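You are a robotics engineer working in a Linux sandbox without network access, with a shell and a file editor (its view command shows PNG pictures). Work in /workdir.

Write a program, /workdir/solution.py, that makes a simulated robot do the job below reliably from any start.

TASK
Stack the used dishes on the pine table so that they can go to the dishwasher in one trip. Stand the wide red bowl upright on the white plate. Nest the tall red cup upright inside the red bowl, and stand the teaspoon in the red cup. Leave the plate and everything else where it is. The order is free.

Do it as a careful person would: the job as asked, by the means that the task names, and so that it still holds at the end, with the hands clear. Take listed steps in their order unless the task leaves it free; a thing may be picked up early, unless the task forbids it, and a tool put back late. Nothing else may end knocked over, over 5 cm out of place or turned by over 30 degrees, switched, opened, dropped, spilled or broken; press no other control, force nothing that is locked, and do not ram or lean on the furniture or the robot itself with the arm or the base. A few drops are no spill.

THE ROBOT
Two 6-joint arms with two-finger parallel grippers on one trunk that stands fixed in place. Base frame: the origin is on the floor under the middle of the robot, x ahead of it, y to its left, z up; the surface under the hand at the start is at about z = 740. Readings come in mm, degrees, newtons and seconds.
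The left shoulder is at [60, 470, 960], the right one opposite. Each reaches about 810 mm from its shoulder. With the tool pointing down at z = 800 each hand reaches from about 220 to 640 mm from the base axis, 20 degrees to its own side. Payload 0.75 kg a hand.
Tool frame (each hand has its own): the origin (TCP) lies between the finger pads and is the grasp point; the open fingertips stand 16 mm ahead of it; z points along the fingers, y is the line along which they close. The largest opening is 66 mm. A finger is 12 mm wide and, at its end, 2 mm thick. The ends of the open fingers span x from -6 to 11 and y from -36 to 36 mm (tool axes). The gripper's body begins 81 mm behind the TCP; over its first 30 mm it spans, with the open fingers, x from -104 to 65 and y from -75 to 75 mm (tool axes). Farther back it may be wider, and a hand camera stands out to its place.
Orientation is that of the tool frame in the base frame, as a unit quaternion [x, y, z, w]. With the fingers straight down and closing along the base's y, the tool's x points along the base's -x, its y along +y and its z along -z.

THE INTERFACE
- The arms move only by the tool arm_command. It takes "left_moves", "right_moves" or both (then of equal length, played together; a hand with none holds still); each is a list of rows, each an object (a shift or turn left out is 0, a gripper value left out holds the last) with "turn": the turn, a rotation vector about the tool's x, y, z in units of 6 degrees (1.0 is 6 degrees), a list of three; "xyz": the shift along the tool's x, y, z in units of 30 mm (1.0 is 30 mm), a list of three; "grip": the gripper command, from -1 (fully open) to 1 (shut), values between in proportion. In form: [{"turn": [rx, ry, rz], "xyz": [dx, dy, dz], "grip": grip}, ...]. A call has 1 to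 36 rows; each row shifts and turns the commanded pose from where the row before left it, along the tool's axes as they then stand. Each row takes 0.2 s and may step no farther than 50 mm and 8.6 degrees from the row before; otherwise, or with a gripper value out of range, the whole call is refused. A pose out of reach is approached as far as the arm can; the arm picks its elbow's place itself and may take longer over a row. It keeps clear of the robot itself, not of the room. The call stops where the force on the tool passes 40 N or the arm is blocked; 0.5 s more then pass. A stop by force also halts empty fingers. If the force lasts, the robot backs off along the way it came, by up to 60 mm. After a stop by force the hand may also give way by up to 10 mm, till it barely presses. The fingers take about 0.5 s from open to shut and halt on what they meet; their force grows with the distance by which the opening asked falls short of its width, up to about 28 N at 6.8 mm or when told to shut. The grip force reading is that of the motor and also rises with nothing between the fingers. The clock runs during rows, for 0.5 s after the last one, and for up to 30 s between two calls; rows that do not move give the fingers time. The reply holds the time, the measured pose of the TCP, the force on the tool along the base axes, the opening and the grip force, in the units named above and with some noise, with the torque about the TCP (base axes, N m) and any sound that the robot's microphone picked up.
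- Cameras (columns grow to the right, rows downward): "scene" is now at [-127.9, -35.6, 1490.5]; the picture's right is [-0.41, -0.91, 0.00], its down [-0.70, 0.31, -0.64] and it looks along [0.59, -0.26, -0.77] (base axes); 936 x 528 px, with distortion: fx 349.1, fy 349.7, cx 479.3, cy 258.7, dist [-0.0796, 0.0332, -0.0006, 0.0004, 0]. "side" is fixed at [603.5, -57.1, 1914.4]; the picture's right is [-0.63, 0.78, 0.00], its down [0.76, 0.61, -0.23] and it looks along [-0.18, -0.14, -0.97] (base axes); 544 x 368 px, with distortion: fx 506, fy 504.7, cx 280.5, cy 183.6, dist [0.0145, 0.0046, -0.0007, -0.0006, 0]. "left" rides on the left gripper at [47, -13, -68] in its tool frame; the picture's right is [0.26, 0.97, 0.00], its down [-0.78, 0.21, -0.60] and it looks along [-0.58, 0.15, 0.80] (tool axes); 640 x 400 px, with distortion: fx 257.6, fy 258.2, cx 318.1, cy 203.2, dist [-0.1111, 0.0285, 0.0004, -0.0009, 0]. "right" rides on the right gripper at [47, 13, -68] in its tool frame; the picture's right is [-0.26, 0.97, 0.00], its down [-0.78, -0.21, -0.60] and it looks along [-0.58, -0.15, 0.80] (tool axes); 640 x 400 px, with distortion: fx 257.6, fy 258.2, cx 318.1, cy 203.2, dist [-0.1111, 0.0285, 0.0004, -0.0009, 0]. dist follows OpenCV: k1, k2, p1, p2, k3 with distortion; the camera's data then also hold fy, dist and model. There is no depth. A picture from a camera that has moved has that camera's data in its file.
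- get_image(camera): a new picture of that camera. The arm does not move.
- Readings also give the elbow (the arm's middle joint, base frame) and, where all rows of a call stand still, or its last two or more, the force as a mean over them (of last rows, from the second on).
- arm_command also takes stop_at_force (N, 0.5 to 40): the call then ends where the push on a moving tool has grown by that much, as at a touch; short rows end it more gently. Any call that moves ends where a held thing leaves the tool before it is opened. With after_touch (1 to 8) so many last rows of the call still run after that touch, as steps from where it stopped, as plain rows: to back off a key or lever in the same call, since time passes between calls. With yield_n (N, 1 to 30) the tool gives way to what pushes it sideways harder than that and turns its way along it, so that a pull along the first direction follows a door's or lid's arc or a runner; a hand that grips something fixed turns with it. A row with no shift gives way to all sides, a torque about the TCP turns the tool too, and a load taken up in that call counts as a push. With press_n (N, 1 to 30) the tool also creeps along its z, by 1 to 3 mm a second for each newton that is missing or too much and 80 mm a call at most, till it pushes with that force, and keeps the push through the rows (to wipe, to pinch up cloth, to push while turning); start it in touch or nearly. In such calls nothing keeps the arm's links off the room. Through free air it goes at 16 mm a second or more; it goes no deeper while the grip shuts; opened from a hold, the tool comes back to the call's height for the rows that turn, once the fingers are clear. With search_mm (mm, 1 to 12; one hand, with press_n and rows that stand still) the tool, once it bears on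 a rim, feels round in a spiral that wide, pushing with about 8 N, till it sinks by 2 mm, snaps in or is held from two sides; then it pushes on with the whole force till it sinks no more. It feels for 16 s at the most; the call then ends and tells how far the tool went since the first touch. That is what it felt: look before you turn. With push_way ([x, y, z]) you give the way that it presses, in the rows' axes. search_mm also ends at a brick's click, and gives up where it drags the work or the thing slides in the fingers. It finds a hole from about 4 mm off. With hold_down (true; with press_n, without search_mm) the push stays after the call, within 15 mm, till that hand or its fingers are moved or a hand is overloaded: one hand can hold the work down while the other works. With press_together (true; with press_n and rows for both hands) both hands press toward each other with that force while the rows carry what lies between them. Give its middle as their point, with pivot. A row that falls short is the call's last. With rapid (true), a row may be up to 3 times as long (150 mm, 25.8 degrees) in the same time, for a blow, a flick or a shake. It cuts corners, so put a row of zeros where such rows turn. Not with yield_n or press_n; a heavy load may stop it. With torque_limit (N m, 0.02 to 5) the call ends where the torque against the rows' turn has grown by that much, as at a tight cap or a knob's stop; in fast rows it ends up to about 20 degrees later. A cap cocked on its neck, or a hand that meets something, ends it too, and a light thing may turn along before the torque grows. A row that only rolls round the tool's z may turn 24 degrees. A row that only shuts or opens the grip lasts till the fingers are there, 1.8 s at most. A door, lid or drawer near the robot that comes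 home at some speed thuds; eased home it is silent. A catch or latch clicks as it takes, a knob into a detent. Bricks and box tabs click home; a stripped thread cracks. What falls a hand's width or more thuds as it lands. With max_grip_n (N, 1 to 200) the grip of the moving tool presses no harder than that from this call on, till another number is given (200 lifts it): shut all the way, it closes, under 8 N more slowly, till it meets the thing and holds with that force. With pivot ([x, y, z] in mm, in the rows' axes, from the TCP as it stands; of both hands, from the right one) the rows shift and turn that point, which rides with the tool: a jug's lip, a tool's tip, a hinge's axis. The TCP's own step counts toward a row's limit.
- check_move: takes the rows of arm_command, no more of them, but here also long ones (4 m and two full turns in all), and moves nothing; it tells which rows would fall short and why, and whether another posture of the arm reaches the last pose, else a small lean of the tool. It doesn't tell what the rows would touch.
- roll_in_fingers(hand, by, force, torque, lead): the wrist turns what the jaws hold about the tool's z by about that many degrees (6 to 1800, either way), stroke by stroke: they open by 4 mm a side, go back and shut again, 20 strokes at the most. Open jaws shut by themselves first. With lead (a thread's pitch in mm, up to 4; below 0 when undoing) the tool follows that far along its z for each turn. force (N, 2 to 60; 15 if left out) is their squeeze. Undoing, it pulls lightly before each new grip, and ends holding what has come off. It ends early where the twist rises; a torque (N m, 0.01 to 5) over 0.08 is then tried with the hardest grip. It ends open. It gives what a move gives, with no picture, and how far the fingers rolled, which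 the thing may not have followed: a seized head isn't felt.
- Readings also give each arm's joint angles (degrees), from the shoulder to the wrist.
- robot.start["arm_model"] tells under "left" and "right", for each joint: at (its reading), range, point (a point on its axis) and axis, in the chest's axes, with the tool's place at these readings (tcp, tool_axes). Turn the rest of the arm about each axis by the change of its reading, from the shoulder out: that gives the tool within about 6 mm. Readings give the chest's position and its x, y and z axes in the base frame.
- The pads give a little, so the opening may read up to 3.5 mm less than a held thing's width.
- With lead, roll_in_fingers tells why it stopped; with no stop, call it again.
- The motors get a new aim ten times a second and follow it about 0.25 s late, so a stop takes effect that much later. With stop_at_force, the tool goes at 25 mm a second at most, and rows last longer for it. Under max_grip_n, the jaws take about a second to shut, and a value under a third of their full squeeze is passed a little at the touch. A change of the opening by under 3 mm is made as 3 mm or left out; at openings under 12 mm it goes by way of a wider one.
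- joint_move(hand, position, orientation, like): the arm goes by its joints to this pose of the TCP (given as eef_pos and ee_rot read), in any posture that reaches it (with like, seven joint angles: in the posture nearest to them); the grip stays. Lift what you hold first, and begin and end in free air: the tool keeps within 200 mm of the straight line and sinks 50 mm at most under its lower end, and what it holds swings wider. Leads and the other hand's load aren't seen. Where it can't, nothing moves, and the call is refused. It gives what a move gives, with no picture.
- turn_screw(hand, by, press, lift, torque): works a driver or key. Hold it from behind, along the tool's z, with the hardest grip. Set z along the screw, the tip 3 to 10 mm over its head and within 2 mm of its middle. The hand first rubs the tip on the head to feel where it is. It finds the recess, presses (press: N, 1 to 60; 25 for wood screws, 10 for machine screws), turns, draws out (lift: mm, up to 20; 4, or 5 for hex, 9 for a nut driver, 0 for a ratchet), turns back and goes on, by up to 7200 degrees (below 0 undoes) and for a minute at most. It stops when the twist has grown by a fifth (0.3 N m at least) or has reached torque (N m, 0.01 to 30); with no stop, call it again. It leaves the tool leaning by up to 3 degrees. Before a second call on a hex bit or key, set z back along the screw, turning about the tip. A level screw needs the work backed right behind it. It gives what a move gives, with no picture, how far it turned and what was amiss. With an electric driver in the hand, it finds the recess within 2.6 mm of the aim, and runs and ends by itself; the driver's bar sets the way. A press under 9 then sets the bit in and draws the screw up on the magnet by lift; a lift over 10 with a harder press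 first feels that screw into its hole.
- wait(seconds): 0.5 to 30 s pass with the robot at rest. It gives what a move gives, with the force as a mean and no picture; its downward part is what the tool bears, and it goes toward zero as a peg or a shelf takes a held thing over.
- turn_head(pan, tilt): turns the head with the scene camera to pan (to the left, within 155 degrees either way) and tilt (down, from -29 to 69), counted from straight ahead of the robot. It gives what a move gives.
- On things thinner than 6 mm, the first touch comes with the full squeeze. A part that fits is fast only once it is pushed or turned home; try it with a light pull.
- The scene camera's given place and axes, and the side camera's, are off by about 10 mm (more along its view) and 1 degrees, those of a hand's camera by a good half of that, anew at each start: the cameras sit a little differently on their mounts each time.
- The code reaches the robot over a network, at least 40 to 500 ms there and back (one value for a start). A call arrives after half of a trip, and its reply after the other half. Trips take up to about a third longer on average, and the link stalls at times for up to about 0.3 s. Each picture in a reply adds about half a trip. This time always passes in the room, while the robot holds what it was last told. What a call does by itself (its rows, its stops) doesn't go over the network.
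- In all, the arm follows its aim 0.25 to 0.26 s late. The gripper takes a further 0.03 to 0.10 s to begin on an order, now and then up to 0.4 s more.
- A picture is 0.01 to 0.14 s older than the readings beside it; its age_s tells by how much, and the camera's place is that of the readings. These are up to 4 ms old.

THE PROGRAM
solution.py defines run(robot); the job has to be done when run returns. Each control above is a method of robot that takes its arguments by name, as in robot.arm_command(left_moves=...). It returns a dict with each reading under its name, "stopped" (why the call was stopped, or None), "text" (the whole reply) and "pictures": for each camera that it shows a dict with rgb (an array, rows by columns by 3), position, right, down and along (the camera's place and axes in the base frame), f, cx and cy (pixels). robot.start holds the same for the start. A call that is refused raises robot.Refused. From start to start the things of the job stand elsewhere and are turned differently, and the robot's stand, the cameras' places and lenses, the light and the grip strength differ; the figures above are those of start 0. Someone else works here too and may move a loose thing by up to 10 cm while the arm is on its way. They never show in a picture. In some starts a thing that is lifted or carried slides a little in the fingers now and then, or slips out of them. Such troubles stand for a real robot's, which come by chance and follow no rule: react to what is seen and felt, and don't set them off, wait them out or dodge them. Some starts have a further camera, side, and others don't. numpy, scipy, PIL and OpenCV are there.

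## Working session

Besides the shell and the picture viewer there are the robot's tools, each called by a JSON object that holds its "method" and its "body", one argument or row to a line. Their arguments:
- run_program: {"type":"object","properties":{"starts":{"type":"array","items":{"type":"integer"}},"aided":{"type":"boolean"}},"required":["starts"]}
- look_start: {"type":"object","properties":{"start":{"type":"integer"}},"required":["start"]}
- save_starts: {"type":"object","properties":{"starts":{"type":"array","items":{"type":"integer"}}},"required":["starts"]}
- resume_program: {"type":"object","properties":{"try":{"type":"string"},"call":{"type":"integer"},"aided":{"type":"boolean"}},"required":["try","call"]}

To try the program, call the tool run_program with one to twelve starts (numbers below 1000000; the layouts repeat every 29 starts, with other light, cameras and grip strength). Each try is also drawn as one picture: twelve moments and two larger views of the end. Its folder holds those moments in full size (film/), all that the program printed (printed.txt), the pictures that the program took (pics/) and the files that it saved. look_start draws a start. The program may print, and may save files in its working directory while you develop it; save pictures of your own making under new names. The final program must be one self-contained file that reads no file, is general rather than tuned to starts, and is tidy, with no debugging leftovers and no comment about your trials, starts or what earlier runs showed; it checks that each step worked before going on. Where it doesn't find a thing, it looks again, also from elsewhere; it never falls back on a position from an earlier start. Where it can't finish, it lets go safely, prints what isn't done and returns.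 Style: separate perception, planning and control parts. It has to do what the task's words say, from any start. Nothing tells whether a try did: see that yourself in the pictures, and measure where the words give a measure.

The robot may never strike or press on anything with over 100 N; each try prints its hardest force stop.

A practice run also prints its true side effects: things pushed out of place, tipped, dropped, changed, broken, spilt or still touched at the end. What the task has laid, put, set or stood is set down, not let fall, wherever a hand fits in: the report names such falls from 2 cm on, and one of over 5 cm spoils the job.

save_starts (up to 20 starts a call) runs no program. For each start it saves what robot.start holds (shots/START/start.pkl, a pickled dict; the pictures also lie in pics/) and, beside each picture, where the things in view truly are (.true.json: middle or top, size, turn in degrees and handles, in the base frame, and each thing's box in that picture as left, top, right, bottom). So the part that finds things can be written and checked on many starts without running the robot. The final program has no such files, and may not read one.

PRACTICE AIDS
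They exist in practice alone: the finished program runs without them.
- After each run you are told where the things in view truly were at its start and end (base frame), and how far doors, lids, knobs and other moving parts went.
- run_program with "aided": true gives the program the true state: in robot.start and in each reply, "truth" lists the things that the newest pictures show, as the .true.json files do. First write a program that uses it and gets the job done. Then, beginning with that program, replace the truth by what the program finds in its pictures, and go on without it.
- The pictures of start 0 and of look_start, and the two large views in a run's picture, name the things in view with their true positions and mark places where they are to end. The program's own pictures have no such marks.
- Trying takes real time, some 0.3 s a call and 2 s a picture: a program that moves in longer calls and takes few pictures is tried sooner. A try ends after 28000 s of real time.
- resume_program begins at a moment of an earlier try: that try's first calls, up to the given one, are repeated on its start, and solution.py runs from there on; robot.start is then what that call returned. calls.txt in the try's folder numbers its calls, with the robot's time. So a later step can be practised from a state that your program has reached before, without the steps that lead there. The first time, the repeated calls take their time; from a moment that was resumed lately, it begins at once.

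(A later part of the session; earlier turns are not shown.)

```bash
cd /workdir && cat src/p4_control.py src/dev.py
```

```text
# ======================================================================================
# Control
# ======================================================================================

FAST, STEADY, SLOW, CREEP = 36.0, 20.0, 10.0, 4.0  # mm a row
TOUCH = 3.0  # N
STIFFNESS = 1.0  # N for each mm that the command lies beyond the hand
SAG = np.array([0, -0.7, 0, 0, 0, 0])  # degrees by which the joints are aimed off, to bear the arm's weight
HEAD_TILT = 52.0


class Arm:
    """One arm. Poses are where the hand truly is, by the rig's estimate."""

    def __init__(self, body, side):
        self.body, self.side = body, side
        self.kinematics = body.rig.kinematics[side]
        self.command = self.joints  # the joint angles that the motors aim at
        self.trim = SAG  # added to a command, against sag and friction
        self.drifted = False

    def reading(self, name):
        return self.body.readings[f"{self.side}_{name}"]

    @property
    def joints(self):
        return np.array(self.reading("joint angles"))[Kinematics.JOINTS]

    @property
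    def pose(self):
        return self.body.rig.hand_pose(self.side, self.joints)

    @property
    def aim(self):
        """The pose that the hand has last been sent to."""
        return self.body.rig.hand_pose(self.side, self.command - self.trim)

    @property
    def opening(self):
        return self.reading("grip_width")

    def send(self, rows, **options):
        self.body.readings = self.body.robot.arm_command(**{f"{self.side}_moves": rows}, **options)
        if self.body.readings["stopped"]:
            self.command, self.trim, self.drifted = self.joints, np.zeros(6), True
            raise Trouble(f"the {self.side} arm stopped: {self.body.readings['stopped']}")

    def follow(self, waypoints, pace):
        """Move through joint angles, at pace mm a row."""
        if waypoints is None:
            raise Trouble(f"the {self.side} arm has no free way")
        corners = np.r_[[self.command], np.atleast_2d(waypoints) + self.trim]
        if not np.isfinite(corners).all():
            raise Trouble(f"out of the {self.side} arm's reach")
        dense = resample(corners, np.arange(len(corners)), np.linspace(0, len(corners) - 1, 12 * len(corners) - 11))
        shifts, turns = self._steps(dense)
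        effort = np.maximum(np.linalg.norm(shifts, axis=1), 5 * np.linalg.norm(turns, axis=1)) / pace
        effort = np.r_[0, np.cumsum(effort + 1e-6)]
        path = resample(dense, effort, np.linspace(0, effort[-1], int(effort[-1]) + 2))
        rows = [{"xyz": (d / 30).tolist(), "turn": (r / 6).tolist()} for d, r in zip(*self._steps(path))]
        for first in range(0, len(rows), 36):
            self.send(rows[first:first + 36])
        self.command = path[-1]

    def _steps(self, path):
        poses = self.kinematics.forward(path)
        steps = inverse(poses[:-1]) @ poses[1:]
        return steps[:, :3, 3], rotvec_of(steps)

    def line(self, pose, pace):
        """Move the hand in a straight line."""
        self.follow(self.body.rig.joints_for(self.side, blend(self.aim, pose, np.linspace(0.125, 1, 8))), pace)

    def settle(self, pose, tolerance=2.0, tries=4):
        """In free air, trim the command until the readings show the hand at the pose."""
        wanted = self.body.rig.joints_for(self.side, pose)
        for _ in range(tries):
            miss = inverse(pose) @ self.pose
            if np.linalg.norm(miss[:3, 3]) < tolerance and np.linalg.norm(rotvec_of(miss)) < tolerance:
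                return
            self.trim = np.clip(self.trim + 0.8 * (wanted - self.joints), -3, 3)
            self.follow(wanted, SLOW)

    def reach(self, pose, pace=SLOW, **limits):
        self.line(pose, pace)
        self.settle(pose, **limits)

    def touch_down(self):
        """Sink, by some 25 mm at most, until the hand or its load bears lightly on something. Returns how far."""
        before, aim = self.pose, self.aim
        down = self.kinematics.forward(self.command)[:3, :3].T @ -Z
        self.send([{}] * 8, press_n=TOUCH, push_way=down.tolist())
        sunk = before[2, 3] - self.pose[2, 3]
        lowered = self.body.rig.joints_for(self.side, shift(-(sunk + TOUCH / STIFFNESS) * Z) @ aim)
        if np.isfinite(lowered).all():
            self.command = lowered + self.trim
        self.drifted = True
        return sunk

    def renew_command(self):
        """A press moves the motors' aim by an untold amount; in free air, give them a known one."""
        if self.drifted:
            pose = self.kinematics.forward(self.command)
            self.body.readings = self.body.robot.joint_move(
                hand=self.side, position=pose[:3, 3].tolist(),
                orientation=Rotation.from_matrix(pose[:3, :3]).as_quat().tolist())
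            self.drifted = False

    def grip(self, opening):
        self.send([{"grip": 1 - 2 * opening / FULL_OPENING}])

    def shut(self):
        """Close the fingers; if they catch on what the tips rest on, the stop eases the push."""
        try:
            self.grip(0)
        except Trouble:
            self.grip(0)

    def pinches(self):
        """Whether the shut fingers have something thin between them."""
        return 0.6 < self.opening < 12 and self.reading("grip_force") > 10


class Body:
    """The robot with its newest readings, its cameras and the rig that calibrates them."""

    def __init__(self, robot):
        self.robot, self.readings = robot, robot.start
        chest = np.array(robot.start["chest position"])
        self.rig = Rig({side: Kinematics(robot.start["arm_model"][side], chest) for side in SIDES})
        self.arms = {side: Arm(self, side) for side in SIDES}

    def look(self, camera):
        picture = self.robot.get_image(camera=camera)["pictures"][camera]
        view = View(camera, picture, self.arms[camera].joints if camera in SIDES else None)
        return self.place(view)

    def place(self, view):
        self.rig.place(view)
        balls, fingers = [], []
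        for side, arm in self.arms.items():
            balls.append(self.rig.kinematics[side].links(arm.joints))
            if side != view.camera:
                balls.append(as_balls(carry(arm.pose, HAND_BALLS[:, :3]), HAND_BALLS[:, 3]))
            points = finger_points(arm.opening)
            for finger in (points[points[:, 1] * sign >= 0] for sign in (-1, 1)):
                if (carry(inverse(view.pose) @ arm.pose, finger)[:, 2] > 0).all() or side == view.camera:
                    fingers.append(carry(arm.pose, finger))
        view.mark_robot(np.concatenate(balls), fingers)
        return view

    def turn_head(self, pan, tilt):
        self.readings = self.robot.turn_head(pan=pan, tilt=tilt)




# ---------------- development wrapper (not part of the final program) ----------------
import pickle, sys, traceback, time as _time
_run = run
def run(robot):
    np.set_printoptions(suppress=True, precision=1, linewidth=220)
    out = open('out.txt', 'w'); G = globals(); LOG = []; state = {}
    real_print = print
    def log(*a): real_print(f"[{state['body'].readings['t']:6.1f}]" if 'body' in state else '', *a, file=out, flush=True)
    G['log'] = log
    G['print'] = lambda *a: (real_print(*a), log('PRINT', *a))
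    def wrap(owner, name, after=None, before=None):
        f = getattr(owner, name) if not isinstance(owner, dict) else owner[name]
        def g(*a, **k):
            if before: before(*a, **k)
            r = f(*a, **k)
            if after: after(r, *a, **k)
            return r
        if isinstance(owner, dict): owner[name] = g
        else: setattr(owner, name, g)
    wrap(Body, '__init__', after=lambda r, s, *a: state.update(body=s))
    def look(self, camera):
        r = self.robot.get_image(camera=camera); picture = r['pictures'][camera]
        view = View(camera, picture, self.arms[camera].joints if camera in SIDES else None); self.place(view)
        view.n = len(LOG); state['truth'] = r.get('truth')
        pic = {k: v for k, v in picture.items() if k != 'rgb'}
        LOG.append(dict(cam=camera, pic=pic, png=cv2.imencode('.png', np.asarray(picture['rgb'])[:, :, ::-1])[1], q={s: a.joints for s, a in self.arms.items()}, w={s: a.opening for s, a in self.arms.items()},
                        truth=r.get('truth'), state=self.rig.state.copy(), info=self.rig.information.copy(), t=self.readings['t']))
        return view
    Body.look = look
    def fitted(r, rig, views, dishes, *a, **k):
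        tr = {t['name'].split()[-1]: t for t in state.get('truth') or []}
        txt = ''
        for d, c in zip(*r):
            txt += f" | {d.shape.name} {d.foot} t{d.tilt:.1f} {c[0]:.0f}/{c[1]:.0f}"
            if d.shape.name in tr: t = tr[d.shape.name]; txt += f" err{d.pose[:3, 3] + d.pose[:3, 2] * d.shape.height / 2 - t['centre']} T{t.get('tilt')}"
        log('   fit', [(v.camera[0] + str(v.n)) for v in views], 'L' if rig.state is not state.get('old') else '-', txt); state['old'] = rig.state
        for v in views: LOG[v.n].update(pose=v.pose, dishes=[(d.shape.name, d.pose) for d in r[0]], guess=[(d.shape.name, d.pose, d.doubt) for d in dishes])
    wrap(Rig, 'fit', after=fitted)
    def moved(r, arm, way, pace):
        aim = arm.body.rig.hand_pose(arm.side, arm.command - arm.trim); m = inverse(aim) @ arm.pose
        log(f"      {arm.side[0]} pace{pace:.0f} at", arm.pose[:3, 3], 'off', arm.pose[:3, 3] - aim[:3, 3], f"{np.linalg.norm(rotvec_of(m)):.1f}deg", 'F', arm.reading('contact_force'), 'w', arm.opening)
    wrap(Arm, 'follow', after=moved)
    wrap(Arm, 'grip', after=lambda r, arm, w, **k: log(f"   {arm.side} grip {w} ->", arm.opening, arm.reading('grip_force'), arm.pose[:3, 3], 'F', arm.reading('contact_force')))
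    def spoon_txt(pose):
        t = [t for t in state.get('truth') or [] if t['name'] == 'teaspoon']
        c = carry(pose, np.array([[70, 0, 7.]]))[0]
        return f"{c} yaw {np.degrees(np.arctan2(pose[1, 0], pose[0, 0])):.0f} z {carry(pose, spoon_points())[:, 2].min():.0f}" + (f" err{c - t[0]['centre']} T{t[0]['yaw'], t[0]['tilt'], t[0]['foot_top_z']}" if t else '')
    def mark(views, pose):
        for v in views: LOG[v.n].update(spoon=pose, pose=v.pose)
    def found(r, views, *a):
        if r[0] is not None and sys._getframe(2).f_code.co_name not in ('find_spoon', '<genexpr>'): log('   spoon', [(v.camera[0] + str(v.n)) for v in views], f'{r[1]:.2f}', spoon_txt(r[0])); mark(views, r[0])
    wrap(G, 'find_spoon', after=found); wrap(G, 'refine_spoon', after=found)
    def heldf(r, views, tool, grip):
        log('   held', [(v.camera[0] + str(v.n)) for v in views], f'{r[1]:.2f}', spoon_txt(tool @ inverse(r[0])), 'change', rotvec_of(grip @ inverse(r[0])), 'hold', carry(r[0], PINCH[None])[0]); mark(views, tool @ inverse(r[0]))
        for v in views: LOG[v.n].update(tool=tool, grip=grip)
    wrap(G, 'find_held_spoon', after=heldf)
    wrap(G, 'spoon_within', after=lambda r, v, cup: log('   within', [v.camera[0] + str(v.n)], f'{r[1]:.2f}', f'off axis {angle_between(v.eye - cup.foot - 146 * Z, Z):.0f}'))
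    wrap(Arm, 'touch_down', after=lambda r, arm: log('   touch', arm.pose[:3, 3], arm.reading('contact_force'), 'tips', carry(arm.pose, finger_points(arm.opening))[:, 2].min().round(1)))
    wrap(Trouble, '__init__', before=lambda s, *a: log('TROUBLE', *a))
    for name in [n for n in vars(Job) if callable(vars(Job)[n]) and not n.startswith('_') and n not in ('look', 'travel', 'see_dishes', 'check_hold')]:
        wrap(Job, name, before=lambda s, *a, name=name, **k: log(name, *[getattr(x, 'name', x) for x in a if isinstance(x, (str, Shape, int, float))]))
    if 'dev_hooks' in G: G['dev_hooks'](wrap, log, LOG, state)
    t0 = _time.time()
    try: _run(robot)
    except Exception: log(traceback.format_exc()); real_print('CRASH', traceback.format_exc()[-900:])
    finally:
        log('real time', round(_time.time() - t0), 'pictures', len(LOG))
        pickle.dump(dict(log=LOG, model=robot.start['arm_model'], chest=robot.start['chest position']), open('log.pkl', 'wb'))
```

```bash
cd /workdir && cat src/p5_job.py
```

```text
# ======================================================================================
# The job
# ======================================================================================

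ROUNDS = 16  # the most steps that are tried, repeats included
SPOON_SEEN = 0.3  # the least likeness that counts as a sight of the spoon
STEPS = {BOWL: "standing the bowl on the plate", CUP: "nesting the cup upright in the bowl"}
LAST_GAP = {BOWL: 12.0, CUP: 22.0}  # from this height over its seat a dish is lowered by feel


@dataclass
class Load:
    """A thing in a hand: a dish's shape, or None for the spoon, and the tool's pose in its frame."""

    side: str
    shape: Shape
    grip: np.ndarray


class Job:
    def __init__(self, robot):
        self.body = Body(robot)
        self.rig, self.arms = self.body.rig, self.body.arms
        self.planner = Planner(self.rig)
        self.scene = Scene()
        self.load = None
        self.table_votes, self.table = 0, None
        self.refuted = []  # poses at which a close look showed no spoon
        self.head = None  # where the scene camera is, once the cameras are calibrated
        self.spoon_let_go = False

    def work(self):
        """Look, do the next step that is not done, and so on until all are done."""
        for _ in range(ROUNDS):
            try:
                self.withdraw()
                if self.head is None:
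                    self.calibrate()
                views = self.survey()
                if not self.scene.seated(BOWL):
                    self.move_dish(BOWL)
                elif not self.scene.seated(CUP):
                    self.move_dish(CUP)
                elif self.locate_spoon(views):
                    self.move_spoon()
                else:
                    self.withdraw()
                    print("Done: the bowl is on the plate, the cup in the bowl and the spoon in the cup.")
                    return
            except (Trouble, self.body.robot.Refused) as trouble:
                print(f"Trying again: {trouble}")
        self.give_up()

    def give_up(self):
        for attempt in range(4):
            try:
                if attempt and self.load:
                    self.let_go()
                self.withdraw()
                break
            except (Trouble, self.body.robot.Refused) as trouble:
                print(f"Could not withdraw: {trouble}")
        missing = [step for shape, step in STEPS.items() if not self.scene.seated(shape)]
        print("Not done: " + "; ".join(missing + ["standing the spoon in the cup."]))

    def let_go(self):
        """Lower what is held straight down until it rests on something, and open the hand."""
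        arm = self.arms[self.load.side]
        for _ in range(15):
            if arm.touch_down() < 5:
                break
        arm.grip(OPENING[CUP])
        self.load = None

    # ---- Moving about ----------------------------------------------------------------

    def travel(self, side, joints, pace=FAST, load=None):
        arm = self.arms[side]
        start = arm.command - arm.trim
        if not np.allclose(joints, start, atol=1):
            path = self.planner.travel(side, start, joints, self.scene, arm.opening, self.arms[other_side(side)].joints, load)
            arm.trim = SAG
            arm.follow(path, pace)
        if load is None:
            arm.renew_command()

    def withdraw(self):
        """Set down whatever is held and bring both arms home with open hands, the lower one first."""
        if self.load and self.arms[self.load.side].pinches():
            self.put_aside()
        self.load = None
        for side in sorted(SIDES, key=lambda side: self.arms[side].pose[2, 3]):
            self.travel(side, self.planner.home(side))
            if self.arms[side].opening < FULL_OPENING - 3:
                self.arms[side].grip(FULL_OPENING)

    def watch(self, plan, target, start):
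        """Bring the free hand to where it sees the place of the work."""
        side = other_side(plan.side)
        sweep = np.r_[[self.arms[plan.side].joints], plan.sweep[::3], plan.sweep[-1:]]
        self.travel(side, self.planner.lookout(side, self.arms[side].joints, target, sweep, self.scene, self.head, [target, start]))

    # ---- Looking ---------------------------------------------------------------------

    def look(self, cameras=("scene", *SIDES)):
        return [self.body.look(camera) for camera in cameras]

    def see_dishes(self, views, needed=(), insist=True):
        """Bring the dishes in the scene up to date; the needed ones should be in sight."""
        held = None
        if self.load and self.load.shape:
            tool = self.arms[self.load.side].pose
            held = Dish(self.load.shape, tool @ inverse(self.load.grip), (6, 6, 5))
        found = find_dishes(self.rig, views, self.scene.dishes, held, needed)
        self.scene.dishes.update(found)
        if held and held.shape in found:
            self.load.grip = inverse(found[held.shape].pose) @ self.arms[self.load.side].pose
        for shape in needed:
            if insist and shape not in found:
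                raise Trouble(f"the {shape.name} is not in sight")
        return found

    def calibrate(self):
        """Learn where the hands and cameras truly are, from several views of the dishes."""
        for pan in (0, 25, -25):
            self.body.turn_head(pan, HEAD_TILT)
            overview = self.body.look("scene")
            if len(self.see_dishes([overview])) == 3:
                break
        if len(self.scene.dishes) < 2:
            raise Trouble("the dishes are not in sight")
        middle = np.mean([dish.foot for dish in self.scene.dishes.values()], 0) + 40 * Z
        views = [overview]
        for side, arm in self.arms.items():
            used = []
            for _ in range(3):
                if used:
                    self.travel(side, self.planner.new_viewpoint(side, middle, used, self.scene, self.arms[other_side(side)].joints))
                used.append(arm.joints)
                views.append(self.body.look(side))
                displacement, contrast = find_mount(views[-1], arm.kinematics.forward(arm.joints), arm.opening)
                if contrast > 0.35:
                    self.rig.learn_mount(side, displacement)
                dishes = list(self.scene.dishes.values())
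                fitted, _ = self.rig.fit([overview, views[-1]], dishes, True, [np.zeros(3), self.rig.aim(views[-1], dishes)])
                self.scene.dishes = {dish.shape: dish for dish in fitted}
            self.travel(side, self.planner.home(side))
        for view in views:
            self.rig.place(view)
        self.table_votes = witnesses(views[1:], FLOOR_PLAN, self.scene.dishes.values())
        self.head = overview.eye

    def other_views(self):
        """Fresh views from other places, one after the other; both hands stay at home between them."""
        middle = np.array([450, 0, TABLE_Z + 40])
        used = {side: [self.planner.home(side)] for side in SIDES}
        for side, across in zip(SIDES * 3, (150, -150, -50, 50, 300, -300)):
            used[side].append(self.planner.new_viewpoint(side, middle + across * Y, used[side], self.scene,
                                                         self.arms[other_side(side)].joints))
            self.travel(side, used[side][-1])
            view = self.body.look(side)
            self.travel(side, self.planner.home(side))
            yield view

    def survey(self):
        """Find the dishes, the table and the other things on it. Returns the views."""
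        views = self.look()
        elsewhere = self.other_views()
        while len(self.see_dishes(views, (BOWL, CUP), insist=False)) < 3:
            views.append(next(elsewhere, None))
            if views[-1] is None:
                raise Trouble("not all dishes are in sight")
        dishes = self.scene.dishes.values()
        self.table_votes = self.table_votes + witnesses(views, FLOOR_PLAN, dishes)
        self.table = find_table(*self.table_votes)
        self.scene.clutter = find_clutter(views, self.table, dishes)
        self.scene.spots = FLOOR_PLAN[::4, ::4][(self.table[::4, ::4] > 110) & (FLOOR_PLAN[::4, ::4, 0] < 650)]
        return views

    def locate_spoon(self, views):
        """Find the spoon. Returns true if it lies on the table, false if it stands in the cup."""
        if self.spoon_let_go and self.spoon_stands():
            return False
        self.spoon_let_go = False
        elsewhere = self.other_views()
        while views[-1] is not None:
            self.scene.spoon, score = find_spoon(views, self.table, self.refuted)
            if score > 2 * SPOON_SEEN:
                return True
            if len(views) == 3 and self.spoon_stands():
                return False
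            views.append(next(elsewhere, None))
        raise Trouble("the spoon is not in sight")

    def spoon_stands(self):
        """Look into the cup from above."""
        for side, joints in self.planner.views_into(self.scene.dishes[CUP], self.scene):
            self.travel(side, joints)
            views = self.look(("scene", side))
            cup = self.see_dishes(views, [CUP])[CUP]
            self.travel(side, self.planner.home(side))
            if spoon_within(views[1], cup)[1] > 1.5 * SPOON_SEEN:
                return True
        return False

    # ---- Dishes ----------------------------------------------------------------------

    def move_dish(self, shape):
        if shape is BOWL and self.scene.rests_in(CUP, BOWL):
            return self.move_aside(CUP)
        dish, seat = self.scene.dishes[shape], self.scene.seat(shape)
        plan = self.planner.dish_transfer(dish, seat, self.scene)
        if plan is None:
            return self.move_aside(shape)
        self.watch(plan, seat + 0.6 * shape.height * Z, dish.foot + 40 * Z)
        self.take_dish(shape, plan)
        self.seat_dish(shape, plan.goal @ plan.grip)

    def move_aside(self, shape):
        """Stand a dish on the table where either hand can take it."""
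        dish = self.scene.dishes[shape]
        spots = self.planner.free_spots(shape, self.scene.without(shape), 40)[::5]
        plan = self.planner.dish_transfer(dish, spots, self.scene)
        if plan is None:
            raise Trouble(f"no hand can take the {shape.name}")
        self.watch(plan, plan.goal[:3, 3] + 0.6 * shape.height * Z, dish.foot + 40 * Z)
        self.take_dish(shape, plan)
        self.stand_dish(plan.goal[:3, 3], plan.goal @ plan.grip)

    def take_dish(self, shape, plan):
        arm, pose = self.arms[plan.side], self.scene.dishes[shape].pose

        def checked(tolerance):
            dish = self.see_dishes(self.look(("scene", plan.side)), [shape])[shape]
            if dish.moved_from(pose) > tolerance:
                raise Trouble(f"the {shape.name} has moved")
            return dish.pose

        self.travel(plan.side, self.rig.joints_for(plan.side, pose @ plan.standoff))
        pose = checked(20)
        arm.grip(OPENING[shape])
        arm.reach(pose @ plan.standoff, tolerance=4)
        arm.reach(pose @ plan.grip)
        pose = checked(10)
        arm.settle(pose @ plan.grip)
        self.load = Load(plan.side, shape, inverse(pose) @ arm.pose)
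        arm.shut()
        self.check_hold()
        arm.reach(shift(20 * Z) @ arm.pose, tolerance=6)

    def check_hold(self):
        if not self.arms[self.load.side].pinches():
            raise Trouble(f"the {self.load.side} hand holds nothing")

    def carry_dish(self, pose):
        side, shape, arm = self.load.side, self.load.shape, self.arms[self.load.side]
        path = self.planner.carry_route(side, arm.pose @ inverse(self.load.grip), pose, self.load.grip, shape.skin(),
                                        self.scene.without(shape), self.arms[other_side(side)].joints)
        arm.follow(path, STEADY)

    def seat_dish(self, shape, aim):
        """Carry the held dish over its support, looking again at every stop, and set it down."""
        support, arm = SUPPORT[shape], self.arms[self.load.side]
        over = support.height - SEAT[shape] + 25
        for _ in range(8):
            self.check_hold()
            dish = self.see_dishes(self.look(), [shape, support])[shape]
            if support in SUPPORT and not self.scene.seated(support):
                raise Trouble(f"the {support.name} has left its place")
            seat = self.scene.seat(shape)
            goal = self.planner.dish_landing(arm.side, shape, self.load.grip, seat, self.scene.without(shape), aim)
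            aim = goal @ self.load.grip
            aside, height = np.hypot(*(dish.foot - seat)[:2]), (dish.foot - seat)[2]
            if aside > 18 or dish.tilt > 15:
                self.carry_dish(shift(over * Z) @ goal)
            elif aside > 3.5 or dish.tilt > 3.5 or height > LAST_GAP[shape] + 8:
                if height > LAST_GAP[shape] + 15:
                    arm.reach(shift(height * Z) @ goal @ self.load.grip, tolerance=4)
                arm.reach(shift(LAST_GAP[shape] * Z) @ goal @ self.load.grip)
            else:
                return self.set_dish_down(goal)
        raise Trouble(f"the {shape.name} does not come to rest over the {support.name}")

    def set_dish_down(self, goal):
        shape, arm = self.load.shape, self.arms[self.load.side]
        for slack in (4, 6, 9):
            arm.touch_down()
            self.check_hold()
            dish = self.see_dishes(self.look(), [shape])[shape]
            if dish.foot[2] - goal[2, 3] < slack:
                break
        else:
            raise Trouble(f"the {shape.name} does not go down")
        arm.grip(OPENING[shape])
        way = rim_way(shape, self.load.grip)
        self.load = None
        arm.line(dish.pose @ shift(APPROACH * way) @ inverse(dish.pose) @ arm.pose, SLOW)

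    def put_aside(self):
        """Set the held thing down on a free part of the table."""
        side, shape, grip = self.load.side, self.load.shape, self.load.grip
        arm = self.arms[side]
        self.travel(other_side(side), self.planner.home(other_side(side)))
        if shape is None:
            goals = self.planner.spoon_spots(self.scene)
            merits = self.planner.table_merit(side, goals @ grip, self.scene)
            self.lay_spoon(self.planner.spoon_landing(side, grip, goals, np.where(merits > 0, merits, -99), arm.pose))
        else:
            self.stand_dish(self.planner.free_spots(shape, self.scene.without(shape), 60), arm.pose)

    def stand_dish(self, spots, aim):
        """Stand the held dish on the table, at the spot that keeps the tool nearest to its aim."""
        shape, arm = self.load.shape, self.arms[self.load.side]
        for height in (30, 10):
            self.check_hold()
            self.see_dishes(self.look(), [shape], insist=False)
            goal = self.planner.dish_landing(arm.side, shape, self.load.grip, spots, self.scene.without(shape), aim)
            aim = goal @ self.load.grip
            if height > 10:
                self.carry_dish(shift(height * Z) @ goal)
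            arm.reach(shift(height * Z) @ aim, tolerance=3)
        self.set_dish_down(goal)

    # ---- The spoon -------------------------------------------------------------------

    def move_spoon(self):
        plan = self.planner.spoon_transfer(self.scene)
        if plan is not None:
            self.watch(plan, self.scene.dishes[CUP].foot + CUP.height * Z, self.scene.spoon[:3, 3])
            self.take_spoon(plan)
            self.stand_spoon(plan.goal)
            return
        plan = self.planner.spoon_relocation(self.scene)
        if plan is None:
            raise Trouble("no hand can take the spoon")
        self.take_spoon(plan)
        self.lay_spoon(plan.goal)

    def take_spoon(self, plan):
        arm = self.arms[plan.side]

        def checked(reach):
            pose, score = refine_spoon(self.look([plan.side]), self.scene.spoon, reach)
            if score < SPOON_SEEN:
                self.refuted.append(self.scene.spoon)
                raise Trouble("the spoon is not where it was")
            self.scene.spoon = pose
            return pose @ plan.grip

        self.travel(plan.side, self.rig.joints_for(plan.side, self.scene.spoon @ plan.standoff))
        grasp = checked(12)
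        arm.grip(40)
        arm.reach(shift(14 * Z) @ grasp, tolerance=3)
        grasp = checked(4)
        arm.grip(SPOON_OPENING)
        arm.reach(shift(8 * Z) @ grasp, tolerance=3)
        arm.touch_down()
        arm.line(shift(6 * Z) @ arm.aim, CREEP)
        self.load = Load(plan.side, None, plan.grip)
        arm.shut()
        self.check_hold()
        arm.line(shift(45 * Z) @ arm.pose, SLOW)
        self.check_hold()

    def carry_spoon(self, pose):
        side, grip = self.load.side, self.load.grip
        self.travel(side, self.rig.joints_for(side, pose @ grip), STEADY, carry(inverse(grip), spoon_points()))
        self.check_hold()

    def lay_spoon(self, goal):
        arm, grip = self.arms[self.load.side], self.load.grip
        self.carry_spoon(shift(45 * Z) @ goal)
        arm.reach(shift(12 * Z) @ goal @ grip, tolerance=4)
        arm.touch_down()
        arm.grip(SPOON_OPENING)
        self.load = None
        arm.line(shift(50 * Z) @ arm.pose, SLOW)

    def stand_spoon(self, goal):
        """Carry the held spoon over the cup, see how it hangs, and lower it in."""
        side, arm = self.load.side, self.arms[self.load.side]
        self.carry_spoon(shift(SPOON_HOVER * Z) @ goal)
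        for _ in range(5):
            views = self.look()
            self.see_dishes(views, [CUP])
            if not (self.scene.seated(BOWL) and self.scene.seated(CUP)):
                raise Trouble("the stack has been disturbed")
            grip, score = find_held_spoon([view for view in views if view.camera != side], arm.pose, self.load.grip)
            if score < SPOON_SEEN:
                raise Trouble("the spoon is not seen in the hand")
            self.load.grip = grip
            goal = self.planner.spoon_landing(side, grip, *self.planner.cup_merit(side, grip, self.scene), arm.pose)
            hover = shift(SPOON_HOVER * Z) @ goal @ grip
            miss = np.linalg.norm(carry(hover @ inverse(grip), SPOON_TIP[None]) - carry(arm.pose @ inverse(grip), SPOON_TIP[None]))
            if miss > 40:
                self.carry_spoon(shift(SPOON_HOVER * Z) @ goal)
                continue
            arm.reach(hover, tolerance=3)
            if miss < 12:
                break
        else:
            raise Trouble("the spoon does not come to rest over the cup")
        arm.reach(shift(20 * Z) @ goal @ grip, tolerance=2.5)
        arm.reach(goal @ grip, CREEP, tries=2)
        self.check_hold()
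        arm.grip(SPOON_RELEASE)
        self.load, self.spoon_let_go = None, True
        arm.line(shift(50 * Z) @ arm.pose, SLOW)


def run(robot):
    Job(robot).work()
```

```bash
cd /workdir && cat lib.py ed.py brief.sh; ls runs | tail -40
```

```text
import sys,pickle,json,time,glob,os
from mont import mont
_src=''.join(open(f).read() for f in sorted(glob.glob('/workdir/src/p[1-9]_*.py')))
open('/tmp/_all.py','w').write(_src)
exec(compile(_src,'/tmp/_all.py','exec'))
np.set_printoptions(suppress=True,precision=1,linewidth=220)
NM={'side plate':PLATE,'red bowl':BOWL,'red cup':CUP}
def start(n): return pickle.load(open(f'/workdir/shots/{n}/start.pkl','rb'))
def truth(n):
    th={}
    for f in glob.glob(f'/workdir/shots/{n}/pics/*.true.json'):
        for t in json.load(open(f))['things']: th[t['name']]=t
    return th
def readT(r,side):
    T=np.eye(4); T[:3,:3]=Rotation.from_quat(r[side+'_ee_rot']).as_matrix(); T[:3,3]=r[side+'_eef_pos']; return T
def bgr(v): return np.ascontiguousarray(v.image[:,:,::-1].astype(np.uint8))
def dots(im,px,col=(0,255,0),s=1,r=1):
    for p in np.reshape(px,(-1,2)):
        if np.all(np.abs(p)<5000): cv2.circle(im,(int((p[0]+.5)*s*16-8),int((p[1]+.5)*s*16-8)),int(r*16),col,-1,cv2.LINE_AA,4)
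SH={s.name:s for s in (PLATE,BOWL,CUP)}
def rundir(n): return sorted(glob.glob(f'/workdir/runs/{int(n):03d}_*'))[0] if str(n).isdigit() else glob.glob(f'/workdir/runs/{n}*')[0]
class Run:
    def __init__(s,n):
        s.dir=rundir(n); d=pickle.load(open(s.dir+'/log.pkl','rb')); s.log=d['log']; s.kin={k:Kinematics(d['model'][k],np.array(d['chest'])) for k in SIDES}
    def rig(s,i):
        r=Rig(s.kin); r.state=s.log[i]['state'].copy(); r.information=s.log[i]['info'].copy(); return r
    def view(s,i):
        l=s.log[i]; v=View(l['cam'],dict(l['pic'],rgb=cv2.imdecode(l['png'],1)[:,:,::-1]),l['q'].get(l['cam'])); s.body(i).place(v); v.n=i; return v
    def body(s,i):
        import types
        b=Body.__new__(Body); b.rig=s.rig(i); l=s.log[i]
        b.arms={k:types.SimpleNamespace(joints=l['q'][k],opening=l['w'][k],pose=b.rig.hand_pose(k,l['q'][k])) for k in SIDES}; return b
    def groups(s,word='fit'):
        import re
        for line in open(s.dir+'/out.txt'):
            m=re.search(r'   '+word+r" (\[.*?\])",line)
            if m: yield [int(x[1:]) for x in eval(m.group(1))],line
    def truth(s,i): return {t['name'].split()[-1]:t for t in s.log[i]['truth'] or []}
    def draw(s,i,sc=1,over=True):
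        l=s.log[i]; v=s.view(i); im=cv2.resize(bgr(v),None,fx=sc,fy=sc,interpolation=cv2.INTER_CUBIC)
        if 'pose' in l and over:
            v.pose=l['pose']
            for n,T in l.get('dishes',[]):
                d=Dish(SH[n],T); dots(im,v.project(carry(T,outline(d.shape,d.local(v.eye))[0][::2])),(0,255,0) if n!='cup' else (255,255,0),sc,.8)
            if l.get('spoon') is not None: dots(im,v.project(carry(l['spoon'],spoon_points())),(255,0,255),sc,.7)
        return im
    def show(s,idx,cols=3,sc=1,out='/workdir/v/a.png',over=True):
        ims=[]
        for i in idx:
            im=s.draw(i,sc,over)
            if s.log[i]['cam']=='scene': im=im[int(40*sc):int(440*sc),int(150*sc):int(790*sc)]
            ims.append(im)
        mont(ims,cols,1,out,[f"{i} {s.log[i]['cam']} t{s.log[i]['t']:.0f}" for i in idx])
def crop(r,i,point,half,sc,over=True):
    im=r.draw(i,sc,over); v=r.view(i); c=((v.project(np.array(point,float))+.5)*sc).astype(int); h=int(half*sc)
    im=cv2.copyMakeBorder(im,2000,2000,2000,2000,cv2.BORDER_CONSTANT); c=np.clip(c,-1000,3500)+2000
    return im[c[1]-h:c[1]+h,c[0]-h:c[0]+h].copy()
def crops(r,idx,point,half=70,sc=3,cols=3,over=True):
    mont([crop(r,i,point,half,sc,over) for i in idx],cols,1,'/workdir/v/a.png',[f"{i} {r.log[i]['cam']}" for i in idx])
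def edit(p,*pairs):
    s=open(p).read()
    for a,b in pairs:
        assert s.count(a)==1,(s.count(a),a)
        s=s.replace(a,b)
    open(p,'w').write(s)
def between(p,a,b,new):
    s=open(p).read(); i=s.index(a); j=s.index(b,i) if b else len(s)
    open(p,'w').write(s[:i]+new+s[j:])
P1,P2,P3,P4,P5=['/workdir/src/'+n for n in ('p1_geometry.py','p2_perception.py','p3_planning.py','p4_control.py','p5_job.py')]
#!/bin/bash
# ./brief.sh RUN : compact log
for d in runs/$1*; do echo "== $d"; grep -E "TROUBLE|PRINT|grip 0|touch|held|spoon \[|within|move_|real time|Error|put_aside" $d/out.txt | grep -v "PRINT Trying" | cut -c1-${2:-190}; done
003_start0
004_start0
005_start0
005_start20
005_start3
006_start0
006_start3
007_start0
008_start0
009_start0
009_start1
009_start2
010_start5
011_start16
012_start13
012_start23
013_start4
013_start6
013_start7
014_start10
014_start11
014_start12
014_start7
014_start8
014_start9
015_start14
015_start15
015_start17
015_start18
015_start19
015_start21
015_start22
015_start24
015_start25
015_start26
015_start27
015_start9
016_start9
017_start9
```

```bash
cd /workdir && cp -r src src_bak_017 && ./brief.sh 015_start17 230 | head -70; echo; ./brief.sh 015_start22 200 | head -50
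```

```text
== runs/015_start17
[  27.8] move_dish bowl
[  42.2]    left grip 0 -> 1.9 32.8 [533.  126.5 818.4] F [-16.5, 9.4, 0.9]
[  62.7]    touch [ 308.9 -135.6  836.7] [2.8, -7.3, 5.3] tips 821.0
[  74.9] move_dish cup
[  91.5]    right grip 0 -> 6.7 32.9 [ 613.9 -216.   873.9] F [-1.2, 0.6, 3.7]
[ 112.1]    touch [ 307.3 -219.   914.6] [0.1, 1.9, 6.2] tips 898.7
[ 115.5]    touch [ 307.1 -218.9  905.4] [-0.1, -0.1, 5.2] tips 889.5
[ 129.1]    spoon ['s51', 'l52', 'r53'] 1.06 [313.1  61.2 747. ] yaw -133 z 742 err[1.1 8.2 0. ] T(-135.0, 0, [740.0, 754.0])
[ 129.1] move_spoon
[ 135.8]    spoon ['l54'] 0.55 [309.6  58.2 747. ] yaw -134 z 742 err[-2.4  5.2  0. ] T(-135.0, 0, [740.0, 754.0])
[ 139.1]    spoon ['l55'] 0.61 [307.6  56.2 747. ] yaw -134 z 742 err[-4.4  3.2  0. ] T(-135.0, 0, [740.0, 754.0])
[ 143.3]    touch [347.   95.8 760.2] [-11.6, 12.6, 10.8] tips 741.8
[ 145.2]    left grip 0 -> 7.9 32.3 [346.5  95.2 760.7] F [4.9, -3.3, -0.3]
[ 161.3]    held ['s56', 'r58'] 0.57 [ 339.8 -221.6 1027.8] yaw -60 z 966 err[  6.8 -10.6   6.8] T(-47.0, 101, [951.0, 1091.0]) change [-86.8  18.   25.7] hold [18.8  1.1  3. ]
[ 161.3] TROUBLE the left hand cannot set the spoon down there
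[ 161.3] put_aside
[ 165.0] TROUBLE the left hand cannot set the spoon down there
[ 165.0] put_aside
[ 165.0] TROUBLE the left hand cannot set the spoon down there
[ 165.0] put_aside
[ 165.0] TROUBLE the left hand cannot set the spoon down there
[ 165.0] put_aside
[ 165.0] TROUBLE the left hand cannot set the spoon down there
[ 165.0] put_aside
[ 165.0] TROUBLE the left hand cannot set the spoon down there
[ 165.0] put_aside
[ 165.0] TROUBLE the left hand cannot set the spoon down there
[ 165.0] put_aside
[ 165.0] TROUBLE the left hand cannot set the spoon down there
[ 165.0] put_aside
[ 165.0] TROUBLE the left hand cannot set the spoon down there
[ 165.0] put_aside
[ 165.0] TROUBLE the left hand cannot set the spoon down there
[ 165.0] put_aside
[ 165.0] TROUBLE the left hand cannot set the spoon down there
[ 165.0] put_aside
[ 165.0] TROUBLE the left hand cannot set the spoon down there
[ 165.0] put_aside
[ 165.0] TROUBLE the left hand cannot set the spoon down there
[ 165.0] put_aside
[ 165.0] TROUBLE the left hand cannot set the spoon down there
[ 165.0] put_aside
[ 165.0] TROUBLE the left hand cannot set the spoon down there
[ 165.0] PRINT Could not withdraw: the left hand cannot set the spoon down there
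[ 167.7]    touch [ 320.7 -189.3 1046.6] [4.0, -15.2, 4.6] tips 1038.0
[ 169.9]    touch [ 320.  -189.1 1023.3] [4.2, -12.6, 4.1] tips 1014.7
[ 172.1]    touch [ 318.  -188.9 1004.5] [2.1, -8.7, 3.6] tips 996.0
[ 174.3]    touch [ 317.2 -188.6  987.7] [0.5, -3.6, 6.0] tips 979.4
[ 176.5]    touch [ 315.3 -189.2  965.3] [-0.3, -2.5, 5.3] tips 957.0
[ 178.7]    touch [ 314.5 -188.9  940.4] [0.5, -3.0, 5.0] tips 932.1
[ 180.8]    touch [ 314.  -190.1  922.8] [0.4, -5.3, 6.3] tips 914.6
[ 183.0]    touch [ 314.  -190.3  922.9] [-1.0, -2.0, 7.9] tips 914.8
[ 192.5] PRINT Not done: standing the spoon in the cup.
[ 192.5] real time 487 pictures 59

== runs/015_start22
[  29.5] move_dish bowl
[  47.3]    right grip 0 -> 2.2 32.4 [ 564.  -121.6  818.6] F [-5.0, -3.0, 3.5]
[  64.6]    touch [ 346.  -118.8  825.5] [4.0, 2.2, 8.4] tips 809.6
[  75.5] move_dish cup
[  90.4]    right grip 0 -> 3.6 33.2 [ 614.2 -330.6  875.7] F [-3.1, -0.5, 3.5]
[ 109.3]    touch [334.7 -96.9 913.6] [1.8, 3.2, 6.6] tips 896.1
[ 112.3]    touch [335.4 -96.  909.2] [2.3, 3.2, 7.7] tips 891.6
[ 115.4]    touch [335.1 -96.4 904.3] [1.3, 2.0, 6.5] tips 886.7
[ 127.0]    spoon ['s51', 'l52', 'r53'] 0.76 [ 880.5 -374.1  747. ] yaw -92 z 742 err[ 543.5 -529.1    0. ] T(123.0, 0, [740.0, 754.0])
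[ 127.0] move_spoon
[ 127.0] TROUBLE no hand can take the spoon
[ 127.0]    spoon ['s54', 'l55', 'r56'] 0.77 [ 881.  -374.6  747. ] yaw -93 z 742 err[ 544.  -529.6    0. ] T(123.0, 0, [740.0, 754.0])
[ 127.0] move_spoon
[ 127.0] TROUBLE no hand can take the spoon
[ 127.0]    spoon ['s57', 'l58', 'r59'] 0.78 [ 879.5 -376.6  747. ] yaw -93 z 742 err[ 542.5 -531.6    0. ] T(123.0, 0, [740.0, 754.0])
[ 127.0] move_spoon
[ 127.0] TROUBLE no hand can take the spoon
[ 127.0]    spoon ['s60', 'l61', 'r62'] 0.67 [ 173.5 -285.1  747. ] yaw -91 z 742 err[-163.5 -440.1    0. ] T(123.0, 0, [740.0, 754.0])
[ 127.0] move_spoon
[ 127.0] TROUBLE no hand can take the spoon
[ 127.0]    spoon ['s63', 'l64', 'r65'] 0.77 [ 176.  -240.3  747. ] yaw -94 z 742 err[-161.  -395.3    0. ] T(123.0, 0, [740.0, 754.0])
[ 127.0] move_spoon
[ 127.0] TROUBLE no hand can take the spoon
[ 127.0]    spoon ['s66', 'l67', 'r68'] 0.67 [ 173.5 -263.   747. ] yaw 87 z 742 err[-163.5 -418.     0. ] T(123.0, 0, [740.0, 754.0])
[ 127.0] move_spoon
[ 127.0] TROUBLE no hand can take the spoon
[ 127.0]    spoon ['s69', 'l70', 'r71'] 0.74 [ 173.  -295.1  747. ] yaw -90 z 742 err[-164.  -450.1    0. ] T(123.0, 0, [740.0, 754.0])
[ 127.0] move_spoon
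[ 127.0] TROUBLE no hand can take the spoon
[ 127.0]    spoon ['s72', 'l73', 'r74'] 0.71 [ 173.  -294.6  747. ] yaw -90 z 742 err[-164.  -449.6    0. ] T(123.0, 0, [740.0, 754.0])
[ 127.0] move_spoon
[ 127.0] TROUBLE no hand can take the spoon
[ 127.0]    spoon ['s75', 'l76', 'r77'] 0.71 [ 173.5 -295.1  747. ] yaw -90 z 742 err[-163.5 -450.1    0. ] T(123.0, 0, [740.0, 754.0])
[ 127.0] move_spoon
[ 127.0] TROUBLE no hand can take the spoon
[ 127.0]    spoon ['s78', 'l79', 'r80'] 0.74 [ 173.  -295.1  747. ] yaw -90 z 742 err[-164.  -450.1    0. ] T(123.0, 0, [740.0, 754.0])
[ 127.0] move_spoon
[ 127.0] TROUBLE no hand can take the spoon
[ 127.0]    spoon ['s81', 'l82', 'r83'] 0.74 [ 173.5 -295.6  747. ] yaw -90 z 742 err[-163.5 -450.6    0. ] T(123.0, 0, [740.0, 754.0])
[ 127.0] move_spoon
[ 127.0] TROUBLE no hand can take the spoon
[ 127.0]    spoon ['s84', 'l85', 'r86'] 0.75 [ 173.5 -294.1  747. ] yaw -90 z 742 err[-163.5 -449.1    0. ] T(123.0, 0, [740.0, 754.0])
[ 127.0] move_spoon
[ 127.0] TROUBLE no hand can take the spoon
[ 127.0]    spoon ['s87', 'l88', 'r89'] 0.76 [ 173.5 -294.1  747. ] yaw -90 z 742 err[-163.5 -449.1    0. ] T(123.0, 0, [740.0, 754.0])
[ 127.0] move_spoon
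[ 127.0] TROUBLE no hand can take the spoon
[ 127.0]    spoon ['s90', 'l91', 'r92'] 0.75 [ 173.5 -294.1  747. ] yaw -90 z 742 err[-163.5 -449.1    0. ] T(123.0, 0, [740.0, 754.0])
[ 127.0] move_spoon
```

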